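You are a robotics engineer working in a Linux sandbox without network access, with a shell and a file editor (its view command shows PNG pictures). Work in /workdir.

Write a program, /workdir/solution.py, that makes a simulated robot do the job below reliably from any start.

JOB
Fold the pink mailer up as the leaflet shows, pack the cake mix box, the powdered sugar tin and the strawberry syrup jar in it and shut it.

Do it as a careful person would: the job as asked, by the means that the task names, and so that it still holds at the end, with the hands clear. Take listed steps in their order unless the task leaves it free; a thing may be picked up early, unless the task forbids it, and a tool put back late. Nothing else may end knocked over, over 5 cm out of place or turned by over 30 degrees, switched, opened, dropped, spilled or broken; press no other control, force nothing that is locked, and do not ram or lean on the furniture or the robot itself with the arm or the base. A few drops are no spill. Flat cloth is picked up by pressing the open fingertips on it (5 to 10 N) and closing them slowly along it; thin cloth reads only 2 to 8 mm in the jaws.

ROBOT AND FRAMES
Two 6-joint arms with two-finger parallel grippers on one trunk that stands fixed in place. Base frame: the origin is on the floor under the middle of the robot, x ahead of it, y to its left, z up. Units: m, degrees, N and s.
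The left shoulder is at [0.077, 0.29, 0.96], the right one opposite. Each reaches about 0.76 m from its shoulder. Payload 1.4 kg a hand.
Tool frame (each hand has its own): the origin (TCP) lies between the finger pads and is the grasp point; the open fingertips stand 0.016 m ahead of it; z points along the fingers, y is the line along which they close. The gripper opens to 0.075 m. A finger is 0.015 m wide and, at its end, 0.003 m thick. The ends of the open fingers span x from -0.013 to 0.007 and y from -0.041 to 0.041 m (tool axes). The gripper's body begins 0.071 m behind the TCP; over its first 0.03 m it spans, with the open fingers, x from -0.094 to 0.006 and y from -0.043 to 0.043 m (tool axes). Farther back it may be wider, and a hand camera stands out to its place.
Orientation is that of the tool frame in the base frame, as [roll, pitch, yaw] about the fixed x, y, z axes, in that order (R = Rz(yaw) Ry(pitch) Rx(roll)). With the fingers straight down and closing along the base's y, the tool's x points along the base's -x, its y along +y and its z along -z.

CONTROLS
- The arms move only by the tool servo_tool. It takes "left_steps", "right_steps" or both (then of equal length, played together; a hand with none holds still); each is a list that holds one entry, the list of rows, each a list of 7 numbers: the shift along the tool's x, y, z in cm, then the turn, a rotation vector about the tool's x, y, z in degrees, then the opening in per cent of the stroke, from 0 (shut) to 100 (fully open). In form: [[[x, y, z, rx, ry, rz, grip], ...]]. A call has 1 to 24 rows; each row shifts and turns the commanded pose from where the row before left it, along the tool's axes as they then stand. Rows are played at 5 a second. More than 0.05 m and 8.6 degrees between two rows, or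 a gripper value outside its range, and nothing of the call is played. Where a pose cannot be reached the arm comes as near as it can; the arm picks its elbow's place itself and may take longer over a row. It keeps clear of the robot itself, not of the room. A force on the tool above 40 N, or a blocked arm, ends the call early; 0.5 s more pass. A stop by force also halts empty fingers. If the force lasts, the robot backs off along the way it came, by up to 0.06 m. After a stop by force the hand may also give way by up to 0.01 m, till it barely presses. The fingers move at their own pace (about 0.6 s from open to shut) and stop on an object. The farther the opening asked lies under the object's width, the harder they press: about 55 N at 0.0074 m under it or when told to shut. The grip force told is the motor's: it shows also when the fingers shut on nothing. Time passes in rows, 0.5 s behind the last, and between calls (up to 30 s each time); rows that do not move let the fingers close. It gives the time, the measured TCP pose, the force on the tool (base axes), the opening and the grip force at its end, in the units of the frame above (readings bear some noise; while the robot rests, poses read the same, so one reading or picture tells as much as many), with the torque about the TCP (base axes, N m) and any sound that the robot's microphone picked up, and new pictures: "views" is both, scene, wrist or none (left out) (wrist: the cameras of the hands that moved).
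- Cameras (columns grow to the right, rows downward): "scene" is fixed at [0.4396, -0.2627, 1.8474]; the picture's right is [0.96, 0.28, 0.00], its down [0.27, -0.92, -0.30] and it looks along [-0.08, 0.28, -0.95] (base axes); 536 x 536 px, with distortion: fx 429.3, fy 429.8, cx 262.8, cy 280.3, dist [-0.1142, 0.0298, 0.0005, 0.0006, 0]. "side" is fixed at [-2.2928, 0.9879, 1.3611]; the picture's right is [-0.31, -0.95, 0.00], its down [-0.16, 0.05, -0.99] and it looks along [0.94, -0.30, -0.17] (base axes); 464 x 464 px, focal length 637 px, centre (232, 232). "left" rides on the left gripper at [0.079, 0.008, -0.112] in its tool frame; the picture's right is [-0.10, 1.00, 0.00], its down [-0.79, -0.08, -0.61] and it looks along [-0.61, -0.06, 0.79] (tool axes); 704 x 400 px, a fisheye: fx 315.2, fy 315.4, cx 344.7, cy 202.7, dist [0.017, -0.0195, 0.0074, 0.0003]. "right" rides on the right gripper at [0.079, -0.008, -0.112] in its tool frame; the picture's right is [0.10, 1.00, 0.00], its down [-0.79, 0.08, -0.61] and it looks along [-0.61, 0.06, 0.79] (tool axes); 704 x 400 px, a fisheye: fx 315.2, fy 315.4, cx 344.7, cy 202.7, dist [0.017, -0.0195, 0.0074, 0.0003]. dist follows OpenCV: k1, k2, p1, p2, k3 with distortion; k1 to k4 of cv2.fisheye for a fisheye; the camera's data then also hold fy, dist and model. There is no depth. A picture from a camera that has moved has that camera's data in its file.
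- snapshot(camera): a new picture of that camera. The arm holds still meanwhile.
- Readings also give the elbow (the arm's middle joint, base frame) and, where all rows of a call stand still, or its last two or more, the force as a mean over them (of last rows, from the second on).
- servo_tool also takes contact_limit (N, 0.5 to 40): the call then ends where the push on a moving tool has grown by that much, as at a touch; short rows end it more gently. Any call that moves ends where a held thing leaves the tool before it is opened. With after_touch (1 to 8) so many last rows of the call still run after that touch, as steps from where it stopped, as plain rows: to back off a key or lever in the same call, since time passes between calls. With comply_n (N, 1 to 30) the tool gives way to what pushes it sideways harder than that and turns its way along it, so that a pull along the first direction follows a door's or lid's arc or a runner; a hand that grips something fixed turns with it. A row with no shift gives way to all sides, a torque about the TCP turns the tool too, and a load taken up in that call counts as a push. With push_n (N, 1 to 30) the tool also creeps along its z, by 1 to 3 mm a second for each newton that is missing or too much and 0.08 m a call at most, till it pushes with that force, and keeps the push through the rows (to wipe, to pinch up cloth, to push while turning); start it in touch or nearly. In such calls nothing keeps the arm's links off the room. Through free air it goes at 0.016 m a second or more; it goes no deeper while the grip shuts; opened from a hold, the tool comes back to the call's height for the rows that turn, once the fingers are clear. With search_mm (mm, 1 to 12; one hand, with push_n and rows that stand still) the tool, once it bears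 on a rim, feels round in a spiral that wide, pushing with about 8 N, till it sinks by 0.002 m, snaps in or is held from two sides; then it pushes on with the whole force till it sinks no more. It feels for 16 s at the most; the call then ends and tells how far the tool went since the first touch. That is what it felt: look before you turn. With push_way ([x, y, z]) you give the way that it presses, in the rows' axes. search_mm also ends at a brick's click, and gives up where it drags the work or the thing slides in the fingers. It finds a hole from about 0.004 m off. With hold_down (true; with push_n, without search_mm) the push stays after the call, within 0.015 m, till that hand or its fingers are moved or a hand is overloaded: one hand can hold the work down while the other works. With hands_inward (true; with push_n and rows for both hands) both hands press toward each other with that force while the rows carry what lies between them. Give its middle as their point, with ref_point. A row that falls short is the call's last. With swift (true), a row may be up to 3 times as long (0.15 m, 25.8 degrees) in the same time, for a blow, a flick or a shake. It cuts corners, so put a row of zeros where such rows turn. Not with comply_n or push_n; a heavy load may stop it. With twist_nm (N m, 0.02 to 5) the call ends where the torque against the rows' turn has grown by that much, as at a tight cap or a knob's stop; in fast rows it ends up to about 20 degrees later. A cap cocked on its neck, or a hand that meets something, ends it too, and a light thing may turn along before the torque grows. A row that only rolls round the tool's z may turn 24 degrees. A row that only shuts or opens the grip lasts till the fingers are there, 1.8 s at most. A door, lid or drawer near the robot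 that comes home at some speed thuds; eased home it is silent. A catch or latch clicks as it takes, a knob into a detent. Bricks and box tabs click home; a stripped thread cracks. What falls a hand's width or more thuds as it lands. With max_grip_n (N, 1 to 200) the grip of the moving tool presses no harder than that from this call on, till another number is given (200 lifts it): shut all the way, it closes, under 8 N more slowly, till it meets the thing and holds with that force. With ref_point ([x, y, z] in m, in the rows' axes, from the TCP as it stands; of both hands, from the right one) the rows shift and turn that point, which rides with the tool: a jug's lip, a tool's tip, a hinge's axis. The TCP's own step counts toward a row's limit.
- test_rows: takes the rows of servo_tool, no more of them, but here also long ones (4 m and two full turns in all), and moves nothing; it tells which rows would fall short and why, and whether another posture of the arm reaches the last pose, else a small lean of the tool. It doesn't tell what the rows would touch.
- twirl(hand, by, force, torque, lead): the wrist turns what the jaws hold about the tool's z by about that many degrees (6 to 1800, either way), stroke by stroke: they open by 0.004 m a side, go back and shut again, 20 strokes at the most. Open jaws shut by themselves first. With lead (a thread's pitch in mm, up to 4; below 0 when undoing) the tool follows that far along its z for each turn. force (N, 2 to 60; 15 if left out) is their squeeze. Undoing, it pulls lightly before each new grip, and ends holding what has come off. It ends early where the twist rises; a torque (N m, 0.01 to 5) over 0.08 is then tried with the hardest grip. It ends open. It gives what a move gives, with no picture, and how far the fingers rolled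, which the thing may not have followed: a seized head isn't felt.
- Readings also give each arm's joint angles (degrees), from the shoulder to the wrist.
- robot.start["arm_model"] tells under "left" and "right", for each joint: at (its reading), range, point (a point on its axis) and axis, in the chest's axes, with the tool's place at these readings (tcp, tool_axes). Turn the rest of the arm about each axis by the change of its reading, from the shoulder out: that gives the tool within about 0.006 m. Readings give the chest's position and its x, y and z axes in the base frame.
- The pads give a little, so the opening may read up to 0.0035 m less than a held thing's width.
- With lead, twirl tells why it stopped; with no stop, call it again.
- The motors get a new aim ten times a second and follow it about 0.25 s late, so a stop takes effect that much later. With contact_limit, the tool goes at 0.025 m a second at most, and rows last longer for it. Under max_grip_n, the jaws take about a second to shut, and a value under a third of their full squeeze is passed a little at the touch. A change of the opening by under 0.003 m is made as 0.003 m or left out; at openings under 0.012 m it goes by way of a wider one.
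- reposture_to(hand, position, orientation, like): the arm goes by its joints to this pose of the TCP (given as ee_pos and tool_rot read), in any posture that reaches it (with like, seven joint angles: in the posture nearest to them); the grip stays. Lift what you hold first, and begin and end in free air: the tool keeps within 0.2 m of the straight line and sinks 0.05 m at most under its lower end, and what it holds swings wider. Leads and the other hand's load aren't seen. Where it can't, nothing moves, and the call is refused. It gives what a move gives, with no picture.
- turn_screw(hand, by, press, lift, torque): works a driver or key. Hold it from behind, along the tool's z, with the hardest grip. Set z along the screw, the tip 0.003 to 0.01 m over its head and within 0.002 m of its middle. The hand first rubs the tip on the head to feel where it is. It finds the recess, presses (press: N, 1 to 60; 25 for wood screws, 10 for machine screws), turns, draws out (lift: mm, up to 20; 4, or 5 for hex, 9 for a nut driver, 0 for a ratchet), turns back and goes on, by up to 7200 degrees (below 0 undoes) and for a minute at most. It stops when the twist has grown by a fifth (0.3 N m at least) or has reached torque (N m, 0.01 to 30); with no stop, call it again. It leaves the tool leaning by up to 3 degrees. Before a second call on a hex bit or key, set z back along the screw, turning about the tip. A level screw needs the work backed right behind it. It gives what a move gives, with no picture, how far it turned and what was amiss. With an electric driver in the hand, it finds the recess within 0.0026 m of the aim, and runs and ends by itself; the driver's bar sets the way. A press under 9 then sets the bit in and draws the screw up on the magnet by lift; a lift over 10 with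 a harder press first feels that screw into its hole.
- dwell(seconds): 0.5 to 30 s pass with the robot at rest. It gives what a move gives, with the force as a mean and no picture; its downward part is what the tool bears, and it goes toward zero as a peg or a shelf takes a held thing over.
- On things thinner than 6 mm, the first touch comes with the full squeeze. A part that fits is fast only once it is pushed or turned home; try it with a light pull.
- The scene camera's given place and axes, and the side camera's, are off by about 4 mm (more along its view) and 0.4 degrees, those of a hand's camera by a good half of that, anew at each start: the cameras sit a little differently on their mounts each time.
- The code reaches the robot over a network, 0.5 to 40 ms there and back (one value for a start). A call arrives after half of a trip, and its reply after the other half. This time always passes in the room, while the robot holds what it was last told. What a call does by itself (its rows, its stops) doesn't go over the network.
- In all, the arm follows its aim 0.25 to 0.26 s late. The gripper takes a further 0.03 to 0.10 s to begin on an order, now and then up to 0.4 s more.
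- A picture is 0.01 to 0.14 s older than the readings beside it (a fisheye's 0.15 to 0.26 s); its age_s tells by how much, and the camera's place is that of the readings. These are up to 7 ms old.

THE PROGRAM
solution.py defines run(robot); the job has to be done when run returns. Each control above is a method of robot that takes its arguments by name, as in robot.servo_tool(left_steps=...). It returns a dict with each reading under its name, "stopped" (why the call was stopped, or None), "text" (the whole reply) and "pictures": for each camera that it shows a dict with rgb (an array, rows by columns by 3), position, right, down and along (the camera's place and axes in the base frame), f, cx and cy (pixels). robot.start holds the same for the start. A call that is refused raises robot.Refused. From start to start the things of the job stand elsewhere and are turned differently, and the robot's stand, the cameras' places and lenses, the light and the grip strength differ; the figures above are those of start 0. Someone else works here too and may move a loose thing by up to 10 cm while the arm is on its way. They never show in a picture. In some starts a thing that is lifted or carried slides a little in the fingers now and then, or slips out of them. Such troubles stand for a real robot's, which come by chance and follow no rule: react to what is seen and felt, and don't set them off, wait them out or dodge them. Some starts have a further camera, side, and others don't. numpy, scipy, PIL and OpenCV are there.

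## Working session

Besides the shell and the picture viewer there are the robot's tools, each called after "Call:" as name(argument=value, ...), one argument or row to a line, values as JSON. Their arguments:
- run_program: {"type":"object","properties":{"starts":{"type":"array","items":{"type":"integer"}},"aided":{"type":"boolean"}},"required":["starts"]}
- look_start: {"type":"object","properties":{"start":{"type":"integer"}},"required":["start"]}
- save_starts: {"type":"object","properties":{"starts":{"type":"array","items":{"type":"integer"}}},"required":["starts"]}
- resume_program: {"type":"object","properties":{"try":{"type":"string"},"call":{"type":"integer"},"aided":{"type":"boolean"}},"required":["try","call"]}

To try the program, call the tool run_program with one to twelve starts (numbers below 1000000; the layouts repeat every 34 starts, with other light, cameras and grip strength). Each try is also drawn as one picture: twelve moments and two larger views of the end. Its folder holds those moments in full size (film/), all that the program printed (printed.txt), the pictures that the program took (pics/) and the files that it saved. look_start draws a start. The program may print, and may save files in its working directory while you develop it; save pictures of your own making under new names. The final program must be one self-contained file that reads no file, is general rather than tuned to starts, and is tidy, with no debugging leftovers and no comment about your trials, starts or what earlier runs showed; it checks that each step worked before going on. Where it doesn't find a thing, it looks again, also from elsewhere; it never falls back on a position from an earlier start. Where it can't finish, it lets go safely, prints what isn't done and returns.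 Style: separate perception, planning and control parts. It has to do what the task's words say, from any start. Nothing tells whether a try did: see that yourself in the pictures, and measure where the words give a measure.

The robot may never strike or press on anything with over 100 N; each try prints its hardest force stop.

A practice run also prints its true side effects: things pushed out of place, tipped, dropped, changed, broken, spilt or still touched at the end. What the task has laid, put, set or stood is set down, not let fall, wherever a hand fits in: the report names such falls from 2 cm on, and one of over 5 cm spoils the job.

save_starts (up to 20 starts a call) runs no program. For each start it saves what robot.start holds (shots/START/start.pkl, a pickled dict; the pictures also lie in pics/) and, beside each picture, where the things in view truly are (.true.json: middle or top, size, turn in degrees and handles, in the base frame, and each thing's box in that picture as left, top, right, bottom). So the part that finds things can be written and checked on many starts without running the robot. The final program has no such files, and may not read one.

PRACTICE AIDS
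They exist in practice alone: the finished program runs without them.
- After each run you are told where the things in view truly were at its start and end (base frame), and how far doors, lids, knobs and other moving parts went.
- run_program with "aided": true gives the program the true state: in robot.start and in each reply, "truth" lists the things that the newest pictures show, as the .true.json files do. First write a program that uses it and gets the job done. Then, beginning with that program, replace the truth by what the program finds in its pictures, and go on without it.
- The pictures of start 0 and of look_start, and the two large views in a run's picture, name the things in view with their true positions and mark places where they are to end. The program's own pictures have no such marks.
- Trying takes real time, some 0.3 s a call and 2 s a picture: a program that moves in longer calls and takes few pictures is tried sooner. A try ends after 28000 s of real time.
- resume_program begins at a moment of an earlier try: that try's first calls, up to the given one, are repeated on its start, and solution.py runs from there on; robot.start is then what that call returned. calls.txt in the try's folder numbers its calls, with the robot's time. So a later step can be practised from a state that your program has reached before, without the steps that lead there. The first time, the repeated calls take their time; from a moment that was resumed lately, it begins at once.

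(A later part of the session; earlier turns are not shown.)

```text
truly, parts that move: pink mailer right front ear turns from 90 (shut) to 0 (open) degrees: -0 at the start, -66.2 to 172 on the way, 90.9 at the end; pink mailer right outer wall turns from 90 (shut) to 0 (open) degrees: 0 at the start, 0 to 0.1 on the way, 0 at the end; pink mailer right wall top turns from 90 (shut) to 0 (open) degrees: 0 at the start, -0.5 to 2.6 on the way, -0.5 at the end; pink mailer front wall turns from 90 (shut) to 0 (open) degrees: 0 at the start, 0 to 158.5 on the way, 90.6 at the end; pink mailer right inner wall turns from 90 (shut) to 0 (open) degrees: 0 at the start, 0 to 47.1 on the way, 18.1 at the end; pink mailer right back ear turns from 90 (shut) to 0 (open) degrees: 0 at the start, 0 to 166.6 on the way, 88 at the end; pink mailer back wall turns from 90 (shut) to 0 (open) degrees: -0 at the start, -0 to 62.8 on the way, 21.9 at the end; pink mailer left front ear turns from 90 (shut) to 0 (open) degrees: -0 at the start, -66.2 to 172 on the way, 93.3 at the end

start 197: the program ran to its end; ended at 315 s after 302 calls; force stops 2, the hardest at 40 N; side effects: none; picture: runs/088_start197/film.png
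truly, at the start (base frame, m): pink mailer middle [0.422, 0.249, 0.741], turned -120.0 degrees; cake mix box middle [0.392, -0.156, 0.766], turned 32.0 degrees; pink mailer inside top [0.425, 0.247, 0.743], turned -120.0 degrees; powdered sugar tin middle [0.423, -0.242, 0.766], turned 17.0 degrees; strawberry syrup jar middle [0.489, -0.301, 0.773], turned 29.0 degrees; pink mailer right outer wall middle [0.349, 0.124, 0.741], turned to 0.0 degrees (shut 90.0, open 0.0); pink mailer right front ear middle [0.266, 0.183, 0.741], turned to -0.0 degrees (shut 90.0, open 0.0); pink mailer right wall top middle [0.329, 0.089, 0.741], turned to 0.0 degrees (shut 90.0, open 0.0); pink mailer front wall middle [0.333, 0.301, 0.741], turned to 0.0 degrees (shut 90.0, open 0.0); pink mailer right inner wall middle [0.31, 0.055, 0.741], turned to 0.0 degrees (shut 90.0, open 0.0); pink mailer right back ear middle [0.442, 0.082, 0.741], turned to 0.0 degrees (shut 90.0, open 0.0); pink mailer back wall middle [0.511, 0.198, 0.741], turned to -0.0 degrees (shut 90.0, open 0.0); small goods board middle [0.433, -0.231, 0.746], turned 29.0 degrees; pink mailer left front ear middle [0.401, 0.417, 0.741], turned to -0.0 degrees (shut 90.0, open 0.0); pink mailer left outer wall middle [0.494, 0.375, 0.741], turned to 0.0 degrees (shut 90.0, open 0.0); pink mailer right lid wing middle [0.537, 0.039, 0.741], turned to 0.0 degrees (shut 90.0, open 0.0)
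truly, at the end (base frame, m): pink mailer middle [0.509, 0.213, 0.742], turned -123.0 degrees; cake mix box middle [0.392, -0.156, 0.766], turned 32.0 degrees; pink mailer inside top [0.513, 0.211, 0.743], turned -123.0 degrees; powdered sugar tin middle [0.423, -0.242, 0.766], turned 17.0 degrees; strawberry syrup jar middle [0.489, -0.301, 0.773], turned 29.0 degrees; pink mailer front wall middle [0.423, 0.269, 0.741], turned to 0.0 degrees (shut 90.0, open 0.0); small goods board middle [0.433, -0.231, 0.746], turned 29.0 degrees; pink mailer left front ear middle [0.497, 0.382, 0.742], turned to 0.2 degrees (shut 90.0, open 0.0); pink mailer right front ear middle [0.351, 0.155, 0.742], turned to 0.2 degrees (shut 90.0, open 0.0); pink mailer left outer wall middle [0.588, 0.335, 0.742], turned to 0.0 degrees (shut 90.0, open 0.0); pink mailer right outer wall middle [0.431, 0.091, 0.742], turned to 0.0 degrees (shut 90.0, open 0.0); pink mailer left wall top middle [0.609, 0.369, 0.742], turned to -0.4 degrees (shut 90.0, open 0.0)
truly, parts that move: pink mailer right outer wall turns from 90 (shut) to 0 (open) degrees: 0 at the start, 0 to 0.1 on the way, 0 at the end; pink mailer right front ear turns from 90 (shut) to 0 (open) degrees: -0 at the start, -0 to 0.2 on the way, 0.2 at the end; pink mailer right wall top turns from 90 (shut) to 0 (open) degrees: 0 at the start, -0.2 to 5.2 on the way, -0.1 at the end; pink mailer front wall turns from 90 (shut) to 0 (open) degrees: 0 at the start, 0 to 10 on the way, 0 at the end; pink mailer right inner wall turns from 90 (shut) to 0 (open) degrees: 0 at the start, 0 to 43.8 on the way, 18 at the end; pink mailer right back ear turns from 90 (shut) to 0 (open) degrees: 0 at the start, 0 to 0 on the way, 0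 at the end; pink mailer back wall turns from 90 (shut) to 0 (open) degrees: -0 at the start, -0.1 to -0 on the way, -0.1 at the end; pink mailer left front ear turns from 90 (shut) to 0 (open) degrees: -0 at the start, -0 to 0.2 on the way, 0.2 at the end

start 210: the program ran to its end; ended at 802 s after 832 calls; force stops 0; side effects: none; picture: runs/088_start210/film.png
truly, at the start (base frame, m): pink mailer middle [0.278, 0.197, 0.741], turned -61.0 degrees; cake mix box middle [0.654, -0.024, 0.766], turned -37.0 degrees; pink mailer inside top [0.282, 0.199, 0.743], turned -61.0 degrees; powdered sugar tin middle [0.585, -0.083, 0.766], turned -52.0 degrees; strawberry syrup jar middle [0.555, -0.166, 0.773], turned -40.0 degrees; pink mailer back wall middle [0.369, 0.247, 0.741], turned to -0.0 degrees (shut 90.0, open 0.0); pink mailer right back ear middle [0.432, 0.127, 0.741], turned to 0.0 degrees (shut 90.0, open 0.0); pink mailer right outer wall middle [0.347, 0.07, 0.741], turned to 0.0 degrees (shut 90.0, open 0.0); pink mailer lid middle [0.458, 0.295, 0.741], turned to 0.0 degrees (shut 90.0, open 0.0); pink mailer front wall middle [0.188, 0.148, 0.741], turned to 0.0 degrees (shut 90.0, open 0.0); pink mailer left back ear middle [0.303, 0.364, 0.741], turned to 0.0 degrees (shut 90.0, open 0.0); pink mailer right wall top middle [0.367, 0.035, 0.741], turned to 0.0 degrees (shut 90.0, open 0.0); pink mailer left outer wall middle [0.209, 0.324, 0.741], turned to 0.0 degrees (shut 90.0, open 0.0); pink mailer right lid wing middle [0.518, 0.186, 0.741], turned to 0.0 degrees (shut 90.0, open 0.0); pink mailer right front ear middle [0.253, 0.03, 0.741], turned to -0.0 degrees (shut 90.0, open 0.0); pink mailer left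 lid wing middle [0.398, 0.405, 0.741], turned to 0.0 degrees (shut 90.0, open 0.0)
truly, at the end (base frame, m): pink mailer middle [0.383, 0.086, 0.741], turned -89.0 degrees; cake mix box middle [0.675, 0.042, 0.763], turned 6.0 degrees; pink mailer inside top [0.387, 0.086, 0.743], turned -89.0 degrees; powdered sugar tin middle [0.411, 0.053, 0.757], turned -70.0 degrees; strawberry syrup jar middle [0.353, 0.05, 0.764], turned -17.0 degrees; pink mailer left lid wing middle [0.45, 0.212, 0.88], turned to 0.1 degrees (shut 90.0, open 0.0); pink mailer left wall top middle [0.381, 0.191, 0.814], turned to 92.8 degrees (shut 90.0, open 0.0); pink mailer left outer wall middle [0.381, 0.194, 0.778], turned to 89.6 degrees (shut 90.0, open 0.0); pink mailer left inner wall middle [0.381, 0.187, 0.778], turned to 86.6 degrees (shut 90.0, open 0.0); pink mailer left back ear middle [0.418, 0.192, 0.777], turned to 89.6 degrees (shut 90.0, open 0.0); pink mailer tuck flap middle [0.455, 0.087, 0.977], turned to -0.0 degrees (shut 90.0, open 0.0); pink mailer front wall middle [0.316, 0.084, 0.778], turned to 89.0 degrees (shut 90.0, open 0.0); pink mailer lid middle [0.453, 0.087, 0.879], turned to -0.5 degrees (shut 90.0, open 0.0); mailer leaflet middle [0.592, 0.578, 0.873], turned -44.0 degrees; pink mailer back wall middle [0.45, 0.087, 0.778], turned to 89.0 degrees (shut 90.0, open 0.0); pink mailer right lid wing middle [0.455, -0.037, 0.88], turned to 1.2 degrees (shut 90.0, open 0.0)
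truly, parts that move: pink mailer back wall turns from 90 (shut) to 0 (open) degrees: -0 at the start, -0.2 to 92 on the way, 89 at the end; pink mailer right back ear turns from 90 (shut) to 0 (open) degrees: 0 at the start, 0 to 171.6 on the way, 89.6 at the end; pink mailer right outer wall turns from 90 (shut) to 0 (open) degrees: 0 at the start, 0 to 90.4 on the way, 89.7 at the end; pink mailer lid turns from 90 (shut) to 0 (open) degrees: 0 at the start, -0.6 to 0.1 on the way, -0.5 at the end; pink mailer front wall turns from 90 (shut) to 0 (open) degrees: 0 at the start, 0 to 155.4 on the way, 89 at the end; pink mailer left back ear turns from 90 (shut) to 0 (open) degrees: 0 at the start, 0 to 162.6 on the way, 89.6 at the end; pink mailer right wall top turns from 90 (shut) to 0 (open) degrees: 0 at the start, -1.8 to 82.2 on the way, 79.9 at the end; pink mailer left outer wall turns from 90 (shut) to 0 (open) degrees: 0 at the start, 0 to 90.4 on the way, 89.6 at the end

start 211: the program ran to its end; ended at 819 s after 926 calls; force stops 0; side effects: none; picture: runs/088_start211/film.png
truly, at the start (base frame, m): pink mailer middle [0.436, 0.226, 0.741], turned -51.0 degrees; cake mix box middle [0.542, -0.146, 0.766], turned 39.0 degrees; pink mailer inside top [0.439, 0.228, 0.743], turned -51.0 degrees; powdered sugar tin middle [0.583, -0.227, 0.766], turned 24.0 degrees; strawberry syrup jar middle [0.656, -0.276, 0.773], turned 36.0 degrees; pink mailer front wall middle [0.356, 0.161, 0.741], turned to 0.0 degrees (shut 90.0, open 0.0); pink mailer left front ear middle [0.272, 0.267, 0.741], turned to -0.0 degrees (shut 90.0, open 0.0); pink mailer right front ear middle [0.442, 0.057, 0.741], turned to -0.0 degrees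 (shut 90.0, open 0.0); pink mailer left outer wall middle [0.344, 0.338, 0.741], turned to 0.0 degrees (shut 90.0, open 0.0); pink mailer right outer wall middle [0.527, 0.113, 0.741], turned to 0.0 degrees (shut 90.0, open 0.0); pink mailer left wall top middle [0.319, 0.369, 0.741], turned to 0.0 degrees (shut 90.0, open 0.0); pink mailer back wall middle [0.516, 0.291, 0.741], turned to -0.0 degrees (shut 90.0, open 0.0); pink mailer right wall top middle [0.552, 0.082, 0.741], turned to 0.0 degrees (shut 90.0, open 0.0); pink mailer left inner wall middle [0.294, 0.4, 0.741], turned to 0.0 degrees (shut 90.0, open 0.0); pink mailer left back ear middle [0.43, 0.395, 0.741], turned to 0.0 degrees (shut 90.0, open 0.0); pink mailer right back ear middle [0.6, 0.185, 0.741], turned to 0.0 degrees (shut 90.0, open 0.0)
truly, at the end (base frame, m): pink mailer middle [0.388, 0.136, 0.741], turned -87.0 degrees; cake mix box middle [0.392, 0.167, 0.757], turned 4.0 degrees; pink mailer inside top [0.392, 0.136, 0.743], turned -87.0 degrees; powdered sugar tin middle [0.417, 0.1, 0.757], turned -7.0 degrees; strawberry syrup jar middle [0.362, 0.093, 0.764], turned 84.0 degrees; pink mailer left wall top middle [0.383, 0.241, 0.814], turned to 93.5 degrees (shut 90.0, open 0.0); pink mailer left front ear middle [0.346, 0.239, 0.777], turned to 89.6 degrees (shut 90.0, open 0.0); pink mailer left outer wall middle [0.383, 0.244, 0.778], turned to 89.6 degrees (shut 90.0, open 0.0); pink mailer left lid wing middle [0.384, 0.231, 0.785], turned to 92.7 degrees (shut 90.0, open 0.0); pink mailer left inner wall middle [0.383, 0.237, 0.778], turned to 85.9 degrees (shut 90.0, open 0.0); pink mailer left back ear middle [0.418, 0.243, 0.776], turned to 89.6 degrees (shut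 90.0, open 0.0); pink mailer front wall middle [0.322, 0.132, 0.778], turned to 89.3 degrees (shut 90.0, open 0.0); pink mailer lid middle [0.389, 0.136, 0.812], turned to 91.0 degrees (shut 90.0, open 0.0); pink mailer tuck flap middle [0.325, 0.132, 0.777], turned to 88.7 degrees (shut 90.0, open 0.0); pink mailer back wall middle [0.454, 0.139, 0.778], turned to 91.0 degrees (shut 90.0, open 0.0); pink mailer right wall top middle [0.394, 0.031, 0.815], turned to 87.0 degrees (shut 90.0, open 0.0)
truly, parts that move: pink mailer front wall turns from 90 (shut) to 0 (open) degrees: 0 at the start, 0 to 153.3 on the way, 89.3 at the end; pink mailer left front ear turns from 90 (shut) to 0 (open) degrees: -0 at the start, -42.9 to 171.5 on the way, 89.6 at the end; pink mailer right front ear turns from 90 (shut) to 0 (open) degrees: -0 at the start, -42.9 to 172 on the way, 89.6 at the end; pink mailer left outer wall turns from 90 (shut) to 0 (open) degrees: 0 at the start, -0.1 to 90.3 on the way, 89.6 at the end; pink mailer right outer wall turns from 90 (shut) to 0 (open) degrees: 0 at the start, -0.3 to 90.4 on the way, 89.6 at the end; pink mailer left wall top turns from 90 (shut) to 0 (open) degrees: 0 at the start, -0.3 to 98.1 on the way, 93.5 at the end; pink mailer back wall turns from 90 (shut) to 0 (open) degrees: -0 at the start, -0.1 to 91.8 on the way, 91 at the end; pink mailer right wall top turns from 90 (shut) to 0 (open) degrees: 0 at the start, -4.5 to 96.3 on the way, 87 at the end

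start 217: the program ran to its end; ended at 474 s after 474 calls; force stops 0; side effects: none; picture: runs/088_start217/film.png
truly, at the start (base frame, m): pink mailer middle [0.332, 0.172, 0.741], turned -31.0 degrees; cake mix box middle [0.543, -0.098, 0.766], turned 128.0 degrees; pink mailer inside top [0.334, 0.175, 0.743], turned -31.0 degrees; powdered sugar tin middle [0.625, -0.059, 0.766], turned 113.0 degrees; strawberry syrup jar middle [0.676, 0.014, 0.773], turned 125.0 degrees; pink mailer back wall middle [0.386, 0.26, 0.741], turned to -0.0 degrees (shut 90.0, open 0.0); pink mailer front wall middle [0.279, 0.084, 0.741], turned to 0.0 degrees (shut 90.0, open 0.0); pink mailer right outer wall middle [0.456, 0.096, 0.741], turned to 0.0 degrees (shut 90.0, open 0.0); pink mailer right back ear middle [0.5, 0.188, 0.741], turned to 0.0 degrees (shut 90.0, open 0.0); pink mailer right front ear middle [0.395, 0.014, 0.741], turned to -0.0 degrees (shut 90.0, open 0.0); pink mailer right wall top middle [0.49, 0.075, 0.741], turned to 0.0 degrees (shut 90.0, open 0.0); pink mailer left outer wall middle [0.208, 0.247, 0.741], turned to 0.0 degrees (shut 90.0, open 0.0); pink mailer left back ear middle [0.27, 0.329, 0.741], turned to 0.0 degrees (shut 90.0, open 0.0); pink mailer left front ear middle [0.164, 0.155, 0.741], turned to -0.0 degrees (shut 90.0, open 0.0); pink mailer lid middle [0.439, 0.346, 0.741], turned to 0.0 degrees (shut 90.0, open 0.0); pink mailer right inner wall middle [0.524, 0.055, 0.741], turned to 0.0 degrees (shut 90.0, open 0.0)
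truly, at the end (base frame, m): pink mailer middle [0.345, 0.196, 0.772], turned -96.0 degrees; cake mix box middle [0.543, -0.098, 0.766], turned 128.0 degrees; pink mailer inside top [0.349, 0.196, 0.772], turned -96.0 degrees; powdered sugar tin middle [0.625, -0.059, 0.766], turned 113.0 degrees; strawberry syrup jar middle [0.676, 0.014, 0.773], turned 125.0 degrees; pink mailer left front ear middle [0.338, 0.302, 0.824], turned to 90.1 degrees (shut 90.0, open 0.0); pink mailer left inner wall middle [0.375, 0.416, 0.783], turned to 20.0 degrees (shut 90.0, open 0.0); pink mailer left wall top middle [0.365, 0.38, 0.772], turned to 0.0 degrees (shut 90.0, open 0.0); pink mailer front wall middle [0.299, 0.201, 0.836], turned to 84.7 degrees (shut 90.0, open 0.0); pink mailer left outer wall middle [0.361, 0.34, 0.772], turned to 0.1 degrees (shut 90.0, open 0.0); pink mailer left back ear middle [0.449, 0.294, 0.774], turned to 83.5 degrees (shut 90.0, open 0.0); pink mailer right front ear middle [0.316, 0.094, 0.824], turned to 90.9 degrees (shut 90.0, open 0.0); pink mailer back wall middle [0.441, 0.186, 0.744], turned to 30.1 degrees (shut 90.0, open 0.0); pink mailer left lid wing middle [0.555, 0.298, 0.749], turned to 0.1 degrees (shut 90.0, open 0.0); pink mailer right outer wall middle [0.33, 0.052, 0.772], turned to 0.0 degrees (shut 90.0, open 0.0); pink mailer right back ear middle [0.426, 0.082, 0.774], turned to 90.8 degrees (shut 90.0, open 0.0)
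truly, parts that move: pink mailer back wall turns from 90 (shut) to 0 (open) degrees: -0 at the start, -0 to 80.5 on the way, 30.1 at the end; pink mailer front wall turns from 90 (shut) to 0 (open) degrees: 0 at the start, 0 to 153.7 on the way, 84.7 at the end; pink mailer right outer wall turns from 90 (shut) to 0 (open) degrees: 0 at the start, 0 to 0 on the way, 0 at the end; pink mailer right back ear turns from 90 (shut) to 0 (open) degrees: 0 at the start, 0 to 171.1 on the way, 90.8 at the end; pink mailer right front ear turns from 90 (shut) to 0 (open) degrees: -0 at the start, -38.1 to 171.8 on the way, 90.9 at the end; pink mailer right wall top turns from 90 (shut) to 0 (open) degrees: 0 at the start, -0.3 to 2.9 on the way, 0.1 at the end; pink mailer left outer wall turns from 90 (shut) to 0 (open) degrees: 0 at the start, 0 to 0.6 on the way, 0.1 at the end; pink mailer left back ear turns from 90 (shut) to 0 (open) degrees: 0 at the start, 0 to 165.4 on the way, 83.5 at the end

start 218: the program ran to its end; ended at 950 s after 1058 calls; force stops 0; side effects: none; picture: runs/088_start218/film.png
truly, at the start (base frame, m): pink mailer middle [0.386, 0.169, 0.741], turned -80.0 degrees; cake mix box middle [0.723, -0.099, 0.766], turned -87.0 degrees; pink mailer inside top [0.39, 0.17, 0.743], turned -80.0 degrees; powdered sugar tin middle [0.633, -0.084, 0.766], turned -102.0 degrees; strawberry syrup jar middle [0.55, -0.114, 0.773], turned -90.0 degrees; pink mailer front wall middle [0.284, 0.151, 0.741], turned to 0.0 degrees (shut 90.0, open 0.0); pink mailer right front ear middle [0.309, 0.018, 0.741], turned to -0.0 degrees (shut 90.0, open 0.0); pink mailer right outer wall middle [0.411, 0.026, 0.741], turned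 to 0.0 degrees (shut 90.0, open 0.0); pink mailer right inner wall middle [0.425, -0.052, 0.741], turned to 0.0 degrees (shut 90.0, open 0.0); pink mailer left front ear middle [0.262, 0.284, 0.741], turned to -0.0 degrees (shut 90.0, open 0.0); pink mailer right wall top middle [0.418, -0.013, 0.741], turned to 0.0 degrees (shut 90.0, open 0.0); pink mailer back wall middle [0.487, 0.187, 0.741], turned to -0.0 degrees (shut 90.0, open 0.0); pink mailer left outer wall middle [0.36, 0.312, 0.741], turned to 0.0 degrees (shut 90.0, open 0.0); pink mailer right back ear middle [0.509, 0.054, 0.741], turned to 0.0 degrees (shut 90.0, open 0.0); pink mailer left wall top middle [0.353, 0.351, 0.741], turned to 0.0 degrees (shut 90.0, open 0.0); pink mailer left back ear middle [0.462, 0.32, 0.741], turned to 0.0 degrees (shut 90.0, open 0.0)
truly, at the end (base frame, m): pink mailer middle [0.35, 0.1, 0.741], turned -88.0 degrees; cake mix box middle [0.355, 0.133, 0.757], turned -177.0 degrees; pink mailer inside top [0.354, 0.101, 0.743], turned -88.0 degrees; powdered sugar tin middle [0.383, 0.065, 0.757], turned -107.0 degrees; strawberry syrup jar middle [0.31, 0.063, 0.764], turned -176.0 degrees; pink mailer left lid wing middle [0.341, 0.197, 0.829], turned to 90.7 degrees (shut 90.0, open 0.0); pink mailer left wall top middle [0.346, 0.206, 0.814], turned to 93.5 degrees (shut 90.0, open 0.0); pink mailer left outer wall middle [0.346, 0.209, 0.778], turned to 89.7 degrees (shut 90.0, open 0.0); pink mailer left inner wall middle [0.346, 0.202, 0.778], turned to 85.9 degrees (shut 90.0, open 0.0); pink mailer left back ear middle [0.381, 0.207, 0.776], turned to 89.6 degrees (shut 90.0, open 0.0); pink mailer tuck flap middle [0.281, 0.098, 0.868], turned to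 68.7 degrees (shut 90.0, open 0.0); pink mailer lid middle [0.362, 0.101, 0.851], turned to 54.8 degrees (shut 90.0, open 0.0); pink mailer front wall middle [0.284, 0.098, 0.778], turned to 91.0 degrees (shut 90.0, open 0.0); pink mailer back wall middle [0.416, 0.103, 0.778], turned to 91.0 degrees (shut 90.0, open 0.0); mailer leaflet middle [0.609, 0.548, 0.873], turned -51.0 degrees; pink mailer right lid wing middle [0.35, 0.003, 0.829], turned to 90.1 degrees (shut 90.0, open 0.0)
truly, parts that move: pink mailer front wall turns from 90 (shut) to 0 (open) degrees: 0 at the start, 0 to 150.3 on the way, 91 at the end; pink mailer right front ear turns from 90 (shut) to 0 (open) degrees: -0 at the start, -29.4 to 172 on the way, 89.6 at the end; pink mailer right outer wall turns from 90 (shut) to 0 (open) degrees: 0 at the start, -0.2 to 90.4 on the way, 89.7 at the end; pink mailer right inner wall turns from 90 (shut) to 0 (open) degrees: 0 at the start, 0 to 109.9 on the way, 99.5 at the end; pink mailer left front ear turns from 90 (shut) to 0 (open) degrees: -0 at the start, -29.4 to 170 on the way, 89.6 at the end; pink mailer right wall top turns from 90 (shut) to 0 (open) degrees: 0 at the start, -0.5 to 96.9 on the way, 79.8 at the end; pink mailer back wall turns from 90 (shut) to 0 (open) degrees: -0 at the start, -0.1 to 92 on the way, 91 at the end; pink mailer left outer wall turns from 90 (shut) to 0 (open) degrees: 0 at the start, 0 to 90.3 on the way, 89.7 at the end

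start 213: the program ran to its end; ended at 807 s after 872 calls; force stops 0; side effects: kit board was pushed out of place; kit syrup was dropped, not set down; strawberry syrup jar was let fall 6 cm into its place; picture: runs/088_start213/film.png
truly, at the start (base frame, m): pink mailer middle [0.295, 0.187, 0.741], turned -71.0 degrees; cake mix box middle [0.608, -0.085, 0.766], turned 146.0 degrees; pink mailer inside top [0.299, 0.188, 0.743], turned -71.0 degrees; powdered sugar tin middle [0.674, -0.022, 0.766], turned 131.0 degrees; strawberry syrup jar middle [0.7, 0.062, 0.773], turned 143.0 degrees; pink mailer right inner wall middle [0.368, -0.025, 0.741], turned to 0.0 degrees (shut 90.0, open 0.0); pink mailer right wall top middle [0.355, 0.012, 0.741], turned to 0.0 degrees (shut 90.0, open 0.0); pink mailer right outer wall middle [0.342, 0.05, 0.741], turned to 0.0 degrees (shut 90.0, open 0.0); pink mailer right front ear middle [0.243, 0.026, 0.741], turned to -0.0 degrees (shut 90.0, open 0.0); pink mailer front wall middle [0.198, 0.153, 0.741], turned to 0.0 degrees (shut 90.0, open 0.0); pink mailer back wall middle [0.392, 0.22, 0.741], turned to -0.0 degrees (shut 90.0, open 0.0); pink mailer right back ear middle [0.435, 0.092, 0.741], turned to 0.0 degrees (shut 90.0, open 0.0); pink mailer left outer wall middle [0.248, 0.324, 0.741], turned to 0.0 degrees (shut 90.0, open 0.0); pink mailer left front ear middle [0.155, 0.281, 0.741], turned to -0.0 degrees (shut 90.0, open 0.0); pink mailer left back ear middle [0.347, 0.347, 0.741], turned to 0.0 degrees (shut 90.0, open 0.0); pink mailer left wall top middle [0.235, 0.361, 0.741], turned to 0.0 degrees (shut 90.0, open 0.0)
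truly, at the end (base frame, m): pink mailer middle [0.32, 0.1, 0.741], turned -117.0 degrees; cake mix box middle [0.339, 0.125, 0.757], turned 155.0 degrees; pink mailer inside top [0.323, 0.099, 0.743], turned -117.0 degrees; powdered sugar tin middle [0.337, 0.053, 0.757], turned 85.0 degrees; strawberry syrup jar middle [0.399, -0.028, 0.761], turned 28.0 degrees; pink mailer left wall top middle [0.368, 0.194, 0.815], turned to 79.3 degrees (shut 90.0, open 0.0); pink mailer left front ear middle [0.335, 0.211, 0.777], turned to 89.6 degrees (shut 90.0, open 0.0); pink mailer left lid wing middle [0.436, 0.18, 0.88], turned to 0.0 degrees (shut 90.0, open 0.0); pink mailer left outer wall middle [0.369, 0.197, 0.778], turned to 89.7 degrees (shut 90.0, open 0.0); pink mailer left inner wall middle [0.366, 0.19, 0.78], turned to 100.1 degrees (shut 90.0, open 0.0); pink mailer left back ear middle [0.4, 0.177, 0.776], turned to 89.6 degrees (shut 90.0, open 0.0); pink mailer front wall middle [0.26, 0.131, 0.778], turned to 89.5 degrees (shut 90.0, open 0.0); pink mailer tuck flap middle [0.381, 0.069, 0.977], turned to 0.0 degrees (shut 90.0, open 0.0); pink mailer lid middle [0.379, 0.07, 0.879], turned to -1.5 degrees (shut 90.0, open 0.0); pink mailer right lid wing middle [0.322, -0.041, 0.88], turned to 1.3 degrees (shut 90.0, open 0.0); mailer leaflet middle [0.595, 0.518, 0.873], turned -39.0 degrees
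truly, parts that move: pink mailer right inner wall turns from 90 (shut) to 0 (open) degrees: 0 at the start, 0 to 106.5 on the way, 86.3 at the end; pink mailer right wall top turns from 90 (shut) to 0 (open) degrees: 0 at the start, -0.2 to 98.3 on the way, 93.1 at the end; pink mailer right outer wall turns from 90 (shut) to 0 (open) degrees: 0 at the start, 0 to 90.4 on the way, 89.6 at the end; pink mailer right front ear turns from 90 (shut) to 0 (open) degrees: -0 at the start, -34.8 to 172 on the way, 89.6 at the end; pink mailer front wall turns from 90 (shut) to 0 (open) degrees: 0 at the start, 0 to 151.9 on the way, 89.5 at the end; pink mailer back wall turns from 90 (shut) to 0 (open) degrees: -0 at the start, -0 to 91.8 on the way, 90.4 at the end; pink mailer right back ear turns from 90 (shut) to 0 (open) degrees: 0 at the start, 0 to 169.3 on the way, 89.6 at the end; pink mailer left outer wall turns from 90 (shut) to 0 (open) degrees: 0 at the start, 0 to 90.4 on the way, 89.7 at the end

start 227: the program ran to its end; ended at 894 s after 1020 calls; force stops 1, the hardest at 40 N; side effects: none; picture: runs/088_start227/film.png
truly, at the start (base frame, m): pink mailer middle [0.419, 0.13, 0.741], turned -23.0 degrees; cake mix box middle [0.644, -0.18, 0.766], turned 62.0 degrees; pink mailer inside top [0.421, 0.133, 0.743], turned -23.0 degrees; powdered sugar tin middle [0.714, -0.239, 0.766], turned 47.0 degrees; strawberry syrup jar middle [0.8, -0.256, 0.773], turned 59.0 degrees; pink mailer left outer wall middle [0.286, 0.186, 0.741], turned to 0.0 degrees (shut 90.0, open 0.0); pink mailer left wall top middle [0.249, 0.202, 0.741], turned to 0.0 degrees (shut 90.0, open 0.0); pink mailer front wall middle [0.379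, 0.035, 0.741], turned to 0.0 degrees (shut 90.0, open 0.0); pink mailer back wall middle [0.46, 0.225, 0.741], turned to -0.0 degrees (shut 90.0, open 0.0); pink mailer left back ear middle [0.335, 0.276, 0.741], turned to 0.0 degrees (shut 90.0, open 0.0); pink mailer left front ear middle [0.255, 0.089, 0.741], turned to -0.0 degrees (shut 90.0, open 0.0); pink mailer left inner wall middle [0.213, 0.217, 0.741], turned to 0.0 degrees (shut 90.0, open 0.0); pink mailer right outer wall middle [0.553, 0.073, 0.741], turned to 0.0 degrees (shut 90.0, open 0.0); pink mailer left lid wing middle [0.385, 0.367, 0.741], turned to 0.0 degrees (shut 90.0, open 0.0); pink mailer lid middle [0.499, 0.318, 0.741], turned to 0.0 degrees (shut 90.0, open 0.0); pink mailer right back ear middle [0.583, 0.17, 0.741], turned to 0.0 degrees (shut 90.0, open 0.0)
truly, at the end (base frame, m): pink mailer middle [0.404, 0.104, 0.741], turned -87.0 degrees; cake mix box middle [0.406, 0.135, 0.757], turned 3.0 degrees; pink mailer inside top [0.408, 0.104, 0.743], turned -87.0 degrees; powdered sugar tin middle [0.437, 0.082, 0.757], turned 9.0 degrees; strawberry syrup jar middle [0.8, -0.256, 0.773], turned 59.0 degrees; pink mailer left lid wing middle [0.468, 0.232, 0.88], turned to -1.3 degrees (shut 90.0, open 0.0); pink mailer left wall top middle [0.399, 0.209, 0.814], turned to 93.6 degrees (shut 90.0, open 0.0); pink mailer left front ear middle [0.362, 0.207, 0.777], turned to 89.6 degrees (shut 90.0, open 0.0); pink mailer left outer wall middle [0.399, 0.212, 0.778], turned to 89.6 degrees (shut 90.0, open 0.0); pink mailer left inner wall middle [0.399, 0.205, 0.778], turned to 85.8 degrees (shut 90.0, open 0.0); dish towel middle [0.165, 0.657, 0.769], its own corners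 [[0.289, 0.674, 0.741], [0.14, 0.629, 0.741], [0.067, 0.54, 0.747], [0.24, 0.721, 0.786]], 16% lying open; pink mailer left back ear middle [0.436, 0.211, 0.777], turned to 89.6 degrees (shut 90.0, open 0.0); pink mailer tuck flap middle [0.476, 0.107, 0.977], turned to 0.0 degrees (shut 90.0, open 0.0); pink mailer front wall middle [0.337, 0.101, 0.778], turned to 89.2 degrees (shut 90.0, open 0.0); pink mailer lid middle [0.473, 0.107, 0.879], turned to -0.8 degrees (shut 90.0, open 0.0); pink mailer back wall middle [0.471, 0.107, 0.778], turned to 89.2 degrees (shut 90.0, open 0.0)
truly, parts that move: pink mailer left outer wall turns from 90 (shut) to 0 (open) degrees: 0 at the start, -0.3 to 90.4 on the way, 89.6 at the end; pink mailer left wall top turns from 90 (shut) to 0 (open) degrees: 0 at the start, -4.7 to 98.3 on the way, 93.6 at the end; pink mailer front wall turns from 90 (shut) to 0 (open) degrees: 0 at the start, 0 to 153.9 on the way, 89.2 at the end; pink mailer back wall turns from 90 (shut) to 0 (open) degrees: -0 at the start, -0 to 92 on the way, 89.2 at the end; pink mailer left back ear turns from 90 (shut) to 0 (open) degrees: 0 at the start, 0 to 167.5 on the way, 89.6 at the end; pink mailer left front ear turns from 90 (shut) to 0 (open) degrees: -0 at the start, -42.7 to 172 on the way, 89.6 at the end; pink mailer left inner wall turns from 90 (shut) to 0 (open) degrees: 0 at the start, 0 to 108.3 on the way, 85.8 at the end; pink mailer right outer wall turns from 90 (shut) to 0 (open) degrees: 0 at the start, -0.1 to 90.4 on the way, 89.7 at the end

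start 228: the program ran to its end; ended at 928 s after 962 calls; force stops 0; side effects: none; picture: runs/088_start228/film.png
truly, at the start (base frame, m): pink mailer middle [0.32, 0.041, 0.741], turned -39.0 degrees; cake mix box middle [0.758, -0.232, 0.766], turned -103.0 degrees; pink mailer inside top [0.322, 0.044, 0.743], turned -39.0 degrees; powdered sugar tin middle [0.676, -0.193, 0.766], turned -118.0 degrees; strawberry syrup jar middle [0.588, -0.2, 0.773], turned -106.0 degrees; pink mailer back wall middle [0.385, 0.121, 0.741], turned to -0.0 degrees (shut 90.0, open 0.0); pink mailer front wall middle [0.255, -0.039, 0.741], turned to 0.0 degrees (shut 90.0, open 0.0); pink mailer left outer wall middle [0.207, 0.132, 0.741], turned to 0.0 degrees (shut 90.0, open 0.0); pink mailer right front ear middle [0.361, -0.123, 0.741], turned to -0.0 degrees (shut 90.0, open 0.0); pink mailer left back ear middle [0.279, 0.205, 0.741], turned to 0.0 degrees (shut 90.0, open 0.0); pink mailer right outer wall middle [0.432, -0.05, 0.741], turned to 0.0 degrees (shut 90.0, open 0.0); pink mailer right back ear middle [0.489, 0.035, 0.741], turned to 0.0 degrees (shut 90.0, open 0.0); pink mailer left wall top middle [0.176, 0.157, 0.741], turned to 0.0 degrees (shut 90.0, open 0.0); pink mailer left front ear middle [0.151, 0.047, 0.741], turned to -0.0 degrees (shut 90.0, open 0.0); pink mailer lid middle [0.448, 0.2, 0.741], turned to 0.0 degrees (shut 90.0, open 0.0); pink mailer right inner wall middle [0.494, -0.1, 0.741], turned to 0.0 degrees (shut 90.0, open 0.0)
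truly, at the end (base frame, m): pink mailer middle [0.383, 0.097, 0.741], turned -88.0 degrees; cake mix box middle [0.386, 0.128, 0.757], turned -178.0 degrees; pink mailer inside top [0.387, 0.097, 0.743], turned -88.0 degrees; powdered sugar tin middle [0.413, 0.065, 0.757], turned -108.0 degrees; strawberry syrup jar middle [0.353, 0.056, 0.764], turned -137.0 degrees; pink mailer left wall top middle [0.378, 0.202, 0.814], turned to 93.2 degrees (shut 90.0, open 0.0); pink mailer left front ear middle [0.342, 0.2, 0.777], turned to 89.6 degrees (shut 90.0, open 0.0); pink mailer left outer wall middle [0.378, 0.205, 0.778], turned to 89.6 degrees (shut 90.0, open 0.0); pink mailer left lid wing middle [0.38, 0.194, 0.785], turned to 89.2 degrees (shut 90.0, open 0.0); pink mailer left inner wall middle [0.378, 0.198, 0.778], turned to 86.2 degrees (shut 90.0, open 0.0); pink mailer left back ear middle [0.414, 0.203, 0.776], turned to 89.6 degrees (shut 90.0, open 0.0); dish towel middle [0.094, 0.657, 0.769], its own corners [[0.218, 0.674, 0.741], [0.069, 0.629, 0.741], [-0.003, 0.54, 0.747], [0.17, 0.721, 0.786]], 16% lying open; pink mailer lid middle [0.383, 0.097, 0.812], turned to 91.3 degrees (shut 90.0, open 0.0); pink mailer front wall middle [0.316, 0.094, 0.778], turned to 89.4 degrees (shut 90.0, open 0.0); pink mailer tuck flap middle [0.319, 0.094, 0.777], turned to 88.4 degrees (shut 90.0, open 0.0); mailer leaflet middle [0.632, 0.444, 0.873], turned -44.0 degrees
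truly, parts that move: pink mailer back wall turns from 90 (shut) to 0 (open) degrees: -0 at the start, -0.1 to 92 on the way, 90.7 at the end; pink mailer front wall turns from 90 (shut) to 0 (open) degrees: 0 at the start, 0 to 156.3 on the way, 89.4 at the end; pink mailer left outer wall turns from 90 (shut) to 0 (open) degrees: 0 at the start, 0 to 90.3 on the way, 89.6 at the end; pink mailer right front ear turns from 90 (shut) to 0 (open) degrees: -0 at the start, -50.5 to 172 on the way, 89.6 at the end; pink mailer left back ear turns from 90 (shut) to 0 (open) degrees: 0 at the start, 0 to 162.9 on the way, 89.6 at the end; pink mailer right outer wall turns from 90 (shut) to 0 (open) degrees: 0 at the start, -0.1 to 90.4 on the way, 89.6 at the end; pink mailer right back ear turns from 90 (shut) to 0 (open) degrees: 0 at the start, 0 to 166.5 on the way, 89.6 at the end; pink mailer left wall top turns from 90 (shut) to 0 (open) degrees: 0 at the start, -1.1 to 98.2 on the way, 93.2 at the end

start 229: the program ran to its end; ended at 1314 s after 1325 calls; force stops 0; side effects: kit board was pushed out of place; picture: runs/088_start229/film.png
truly, at the start (base frame, m): pink mailer middle [0.276, 0.188, 0.741], turned -11.0 degrees; cake mix box middle [0.64, -0.011, 0.766], turned -29.0 degrees; pink mailer inside top [0.277, 0.192, 0.743], turned -11.0 degrees; powdered sugar tin middle [0.579, -0.079, 0.766], turned -44.0 degrees; strawberry syrup jar middle [0.56, -0.165, 0.773], turned -32.0 degrees; pink mailer front wall middle [0.257, 0.087, 0.741], turned to 0.0 degrees (shut 90.0, open 0.0); pink mailer back wall middle [0.296, 0.289, 0.741], turned to -0.0 degrees (shut 90.0, open 0.0); pink mailer right outer wall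 middle [0.419, 0.16, 0.741], turned to 0.0 degrees (shut 90.0, open 0.0); pink mailer right front ear middle [0.389, 0.062, 0.741], turned to -0.0 degrees (shut 90.0, open 0.0); pink mailer left outer wall middle [0.134, 0.216, 0.741], turned to 0.0 degrees (shut 90.0, open 0.0); pink mailer right back ear middle [0.428, 0.262, 0.741], turned to 0.0 degrees (shut 90.0, open 0.0); pink mailer left front ear middle [0.124, 0.114, 0.741], turned to -0.0 degrees (shut 90.0, open 0.0); pink mailer right wall top middle [0.458, 0.153, 0.741], turned to 0.0 degrees (shut 90.0, open 0.0); pink mailer left back ear middle [0.163, 0.314, 0.741], turned to 0.0 degrees (shut 90.0, open 0.0); pink mailer right inner wall middle [0.496, 0.145, 0.741], turned to 0.0 degrees (shut 90.0, open 0.0); pink mailer lid middle [0.315, 0.389, 0.741], turned to 0.0 degrees (shut 90.0, open 0.0)
truly, at the end (base frame, m): pink mailer middle [0.486, -0.127, 0.741], turned -127.0 degrees; cake mix box middle [0.503, -0.101, 0.757], turned -35.0 degrees; pink mailer inside top [0.49, -0.13, 0.743], turned -127.0 degrees; powdered sugar tin middle [0.487, -0.175, 0.757], turned -87.0 degrees; strawberry syrup jar middle [0.43, -0.137, 0.764], turned -34.0 degrees; pink mailer right lid wing middle [0.424, -0.202, 0.827], turned to 89.2 degrees (shut 90.0, open 0.0); pink mailer right wall top middle [0.423, -0.211, 0.815], turned to 82.8 degrees (shut 90.0, open 0.0); pink mailer right outer wall middle [0.421, -0.214, 0.778], turned to 89.7 degrees (shut 90.0, open 0.0); pink mailer right front ear middle [0.395, -0.19, 0.776], turned to 89.6 degrees (shut 90.0, open 0.0); pink mailer right inner wall middle [0.425, -0.208, 0.779], turned to 96.5 degrees (shut 90.0, open 0.0); pink mailer right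 back ear middle [0.452, -0.233, 0.776], turned to 89.6 degrees (shut 90.0, open 0.0); pink mailer tuck flap middle [0.426, -0.082, 0.878], turned to 46.2 degrees (shut 90.0, open 0.0); mailer leaflet middle [0.58, 0.525, 0.873], turned -56.0 degrees; pink mailer lid middle [0.495, -0.134, 0.85], turned to 55.7 degrees (shut 90.0, open 0.0); pink mailer front wall middle [0.434, -0.088, 0.778], turned to 91.0 degrees (shut 90.0, open 0.0); pink mailer back wall middle [0.539, -0.167, 0.778], turned to 91.0 degrees (shut 90.0, open 0.0)
truly, parts that move: pink mailer front wall turns from 90 (shut) to 0 (open) degrees: 0 at the start, 0 to 158.2 on the way, 91 at the end; pink mailer back wall turns from 90 (shut) to 0 (open) degrees: -0 at the start, -0.3 to 92 on the way, 91 at the end; pink mailer right outer wall turns from 90 (shut) to 0 (open) degrees: 0 at the start, -0.7 to 90.4 on the way, 89.7 at the end; pink mailer right front ear turns from 90 (shut) to 0 (open) degrees: -0 at the start, -56.7 to 172 on the way, 89.6 at the end; pink mailer left outer wall turns from 90 (shut) to 0 (open) degrees: 0 at the start, 0 to 90.3 on the way, 89.7 at the end; pink mailer right back ear turns from 90 (shut) to 0 (open) degrees: 0 at the start, 0 to 172 on the way, 89.6 at the end; pink mailer left front ear turns from 90 (shut) to 0 (open) degrees: -0 at the start, -59.1 to 170.3 on the way, 89.6 at the end; pink mailer right wall top turns from 90 (shut) to 0 (open) degrees: 0 at the start, -5.1 to 98.9 on the way, 82.8 at the end
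```

```bash
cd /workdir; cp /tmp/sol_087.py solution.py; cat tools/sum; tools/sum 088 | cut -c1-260
```

```text
#!/bin/bash
# sum RUN : short summary of each start of a run
for d in /workdir/runs/$1_*; do echo "### $(basename $d)"; grep -E "^==|^!!|broke|Stopped|END|FAILED|Error|stay where" $d/log.txt | grep -v "left the tool" | sed -E 's/^== ([0-9]+) .* t=([0-9]+) call.*/\1@\2/; s/; the commanded pose.*//; s/\(the readings are from after the stop\)//; s/the force on the tool passed its limit at/F/' | grep -v "broke off: stopped" | awk '/^[0-9]+@/{printf "%s ",$0;next}{print substr($0,1,130)}'; done
### 088_start189
0@0 1@49 2@118 3@148 4@228 5@286 6@338 7@370 8@397 9@471 10@541 11@631 12@714 13@784 Stopped: the jar is not to be seen. Not done: packing the goods, folding a wing, shutting the lid, putting the board back
END t=877 M(390,101,-88.7) ba=89 fr=89 l.ou=90 l.baea=90 r.ou=90 l.ri=94 l.frea=90 r.baea=90 r.frea=90 r.ri=92 l.in=86 r.in=87
### 088_start191
0@0 1@49 2@110 3@138 4@215 5@285 6@334 7@364 8@396 9@431 10@484 11@562 12@602 13@642    088 FAILED 088r:0/0 | 
14@709 15@757 16@792 17@858 END t=862 M(385,122,-86.6) l.frea=90 fr=89 l.ou=90 l.ri=93 l.in=86 l.baea=90 ba=91 r.frea=90 r.ou=90 r.ri=80 r.baea=90 l.wi=94 li=
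### 088_start192
0@0 1@51 2@80 3@105 4@178 5@295 6@346 7@375 8@406 !! 440.5 row 17 (left hand): F 51 N 
Stopped: stopped in row 17 (left hand): F 51 N 
END t=448 M(384,169,-120.7) r.frea=91 fr=91 r.in=18 r.baea=88 ba=22 l.frea=93 l.baea=87 l.in=18
### 088_start197
0@0 1@48 2@76 3@104 !! 270.7 row 4 (left hand): F 40 N 
!! 301.4 row 3 (left hand): F 40 N 
Stopped: the front does not stay folded. Not done: raising the front wall, folding a back ear in, folding a front ear in, raising 
END t=315 M(509,213,-122.7) r.in=18 l.in=16
### 088_start210
0@0 1@61    021 FAILED 021r:96/124 022l:67/115 | 
   025 FAILED 025r:94/122 026l:65/115 | 
2@130 3@155 4@250 5@322 6@374 7@442 8@471 9@499 10@547 11@632 12@669 13@709  -803760 s: transfer broke off: the hands do not reach the cake
 -806763 s: transfer broke off: the hands do not reach the cake
 -809765 s: transfer broke off: the hands do not reach the cake
 -814775 s: transfer broke off: the hands do not reach the cake
 -817778 s: transfer broke off: the hands do not reach the cake
 -820780 s: transfer broke off: the hands do not reach the cake
 -823786 s: transfer broke off: the hands do not reach the cake
 -826792 s: transfer broke off: the hands do not reach the cake
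Stopped: the cake could not be packed. Not done: packing the goods, folding a wing, shutting the lid, putting the board back
END t=802 M(383,86,-88.7) ba=89 r.baea=90 r.ou=90 fr=89 l.baea=90 r.ri=80 l.ou=90 r.frea=90 l.ri=93 l.frea=90 r.in=99 l.in=87
### 088_start211
0@0 1@46 2@97 3@124 4@196 5@265 6@310 7@342 8@365 9@416 10@458 11@544 12@584 13@623 14@686 15@723 16@751 17@814 END t=819 M(388,136,-87.1) fr=89 l.frea=90 r.frea=90 l.ou=90 r.ou=90 l.ri=94 ba=91 r.ri=87 l.in=86 l.baea=90 r.baea=90 l.wi=93 r.i
### 088_start213
0@0 1@64 2@101 3@127 4@226 5@279 6@330 7@396 8@421 9@452 10@497 11@580    080 FAILED 080r:0/0 | 
12@690 13@730 Stopped: the jar is not to be seen. Not done: packing the goods, folding a wing, shutting the lid, putting the board back
END t=807 M(320,100,-117.1) r.in=86 r.ri=93 r.ou=90 r.frea=90 fr=90 ba=90 r.baea=90 l.ou=90 l.frea=90 l.baea=90 l.ri=79 l.in=100
### 088_start217
0@0 1@60 2@127 3@155 4@251 5@319 6@369 7@400 8@426 Stopped: the back wall does not stand. Not done: raising the back wall, rolling a side in, packing the goods, folding a wing, shut
END t=474 M(345,196,-96.0) ba=30 fr=85 r.baea=91 r.frea=91 l.baea=84 l.frea=90 r.in=19 l.in=20
### 088_start218
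0@0 1@48 2@78 3@108 4@183 5@275 6@326 7@355 8@386 9@418 10@473 11@563 12@603 13@639 14@747 15@783 16@813 878 s: shut broke off: the lid does not go down
17@927 END t=950 M(350,100,-87.8) fr=91 r.frea=90 r.ou=90 r.in=100 l.frea=90 r.ri=80 ba=91 l.ou=90 r.baea=90 l.ri=94 l.baea=90 l.in=86 l.
### 088_start227
0@0 1@51 2@120 3@150 4@233 5@306 6@360 7@391 8@424 9@453 10@506 !! 542.9 row 5 (left hand): F 40 N 
11@619 739 s: transfer broke off: the jaws missed the cake
12@786 805 s: transfer broke off: the jaws missed the tin
 -990873 s: transfer broke off: the hands do not reach the tin
 -993875 s: transfer broke off: the hands do not reach the tin
 -996877 s: transfer broke off: the hands do not reach the tin
 -1002880 s: transfer broke off: the hands do not reach the tin
 -1005883 s: transfer broke off: the hands do not reach the tin
 -1011886 s: transfer broke off: the hands do not reach the tin
 -1014889 s: transfer broke off: the hands do not reach the tin
Stopped: the tin could not be packed. Not done: packing the goods, folding a wing, shutting the lid, putting the board back
END t=894 M(404,104,-87.4) l.ou=90 l.ri=94 fr=89 ba=89 l.baea=90 l.frea=90 l.in=86 r.ou=90 r.baea=90 r.frea=90 r.ri=79 r.in=100
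### 088_start228
0@0 1@50 2@99 3@127 4@204 5@254 6@302 7@358 8@384 9@414 10@459 11@546 12@588 13@633    088 FAILED 088r:1/1 | 
14@722 15@764 16@807 17@905 END t=928 M(383,97,-87.5) ba=91 fr=89 l.ou=90 r.frea=90 l.baea=90 r.ou=90 r.baea=90 l.ri=93 l.frea=90 li=91 r.in=88 l.wi=89 l.in=8
### 088_start229
0@0 1@54 2@157 3@185 4@294 5@350 6@398 7@467 8@494 9@524 10@577 11@680 12@719 13@756    106 FAILED 106r:14/25 li-3 | 
14@842 15@876 16@933  -10951032 s: carry broke off: the hands do not reach there
 -11051065 s: carry broke off: the hands do not reach there
   133 FAILED 133l:0/83 d(-9,10,6) ba+3 li-26 fl+32 | M(447,-103,-120) fl=83
   136 FAILED 136l:0/80 d(-16,11,6) ba+3 li-32 fl+36 | M(465,-112,-126) li=41 fl=79
1184 s: carry broke off: the jaws missed the wall
 -12271194 s: carry broke off: the hands do not reach there
 -13111276 s: shut broke off: the hands do not reach there
Stopped: the lid does not stay shut. Not done: shutting the lid, putting the board back
END t=1314 M(486,-127,-126.9) fr=91 ba=91 r.ou=90 r.frea=90 l.ou=90 r.baea=90 l.frea=90 r.ri=83 l.baea=90 r.in=96 li=56 r.wi=89 l.
```

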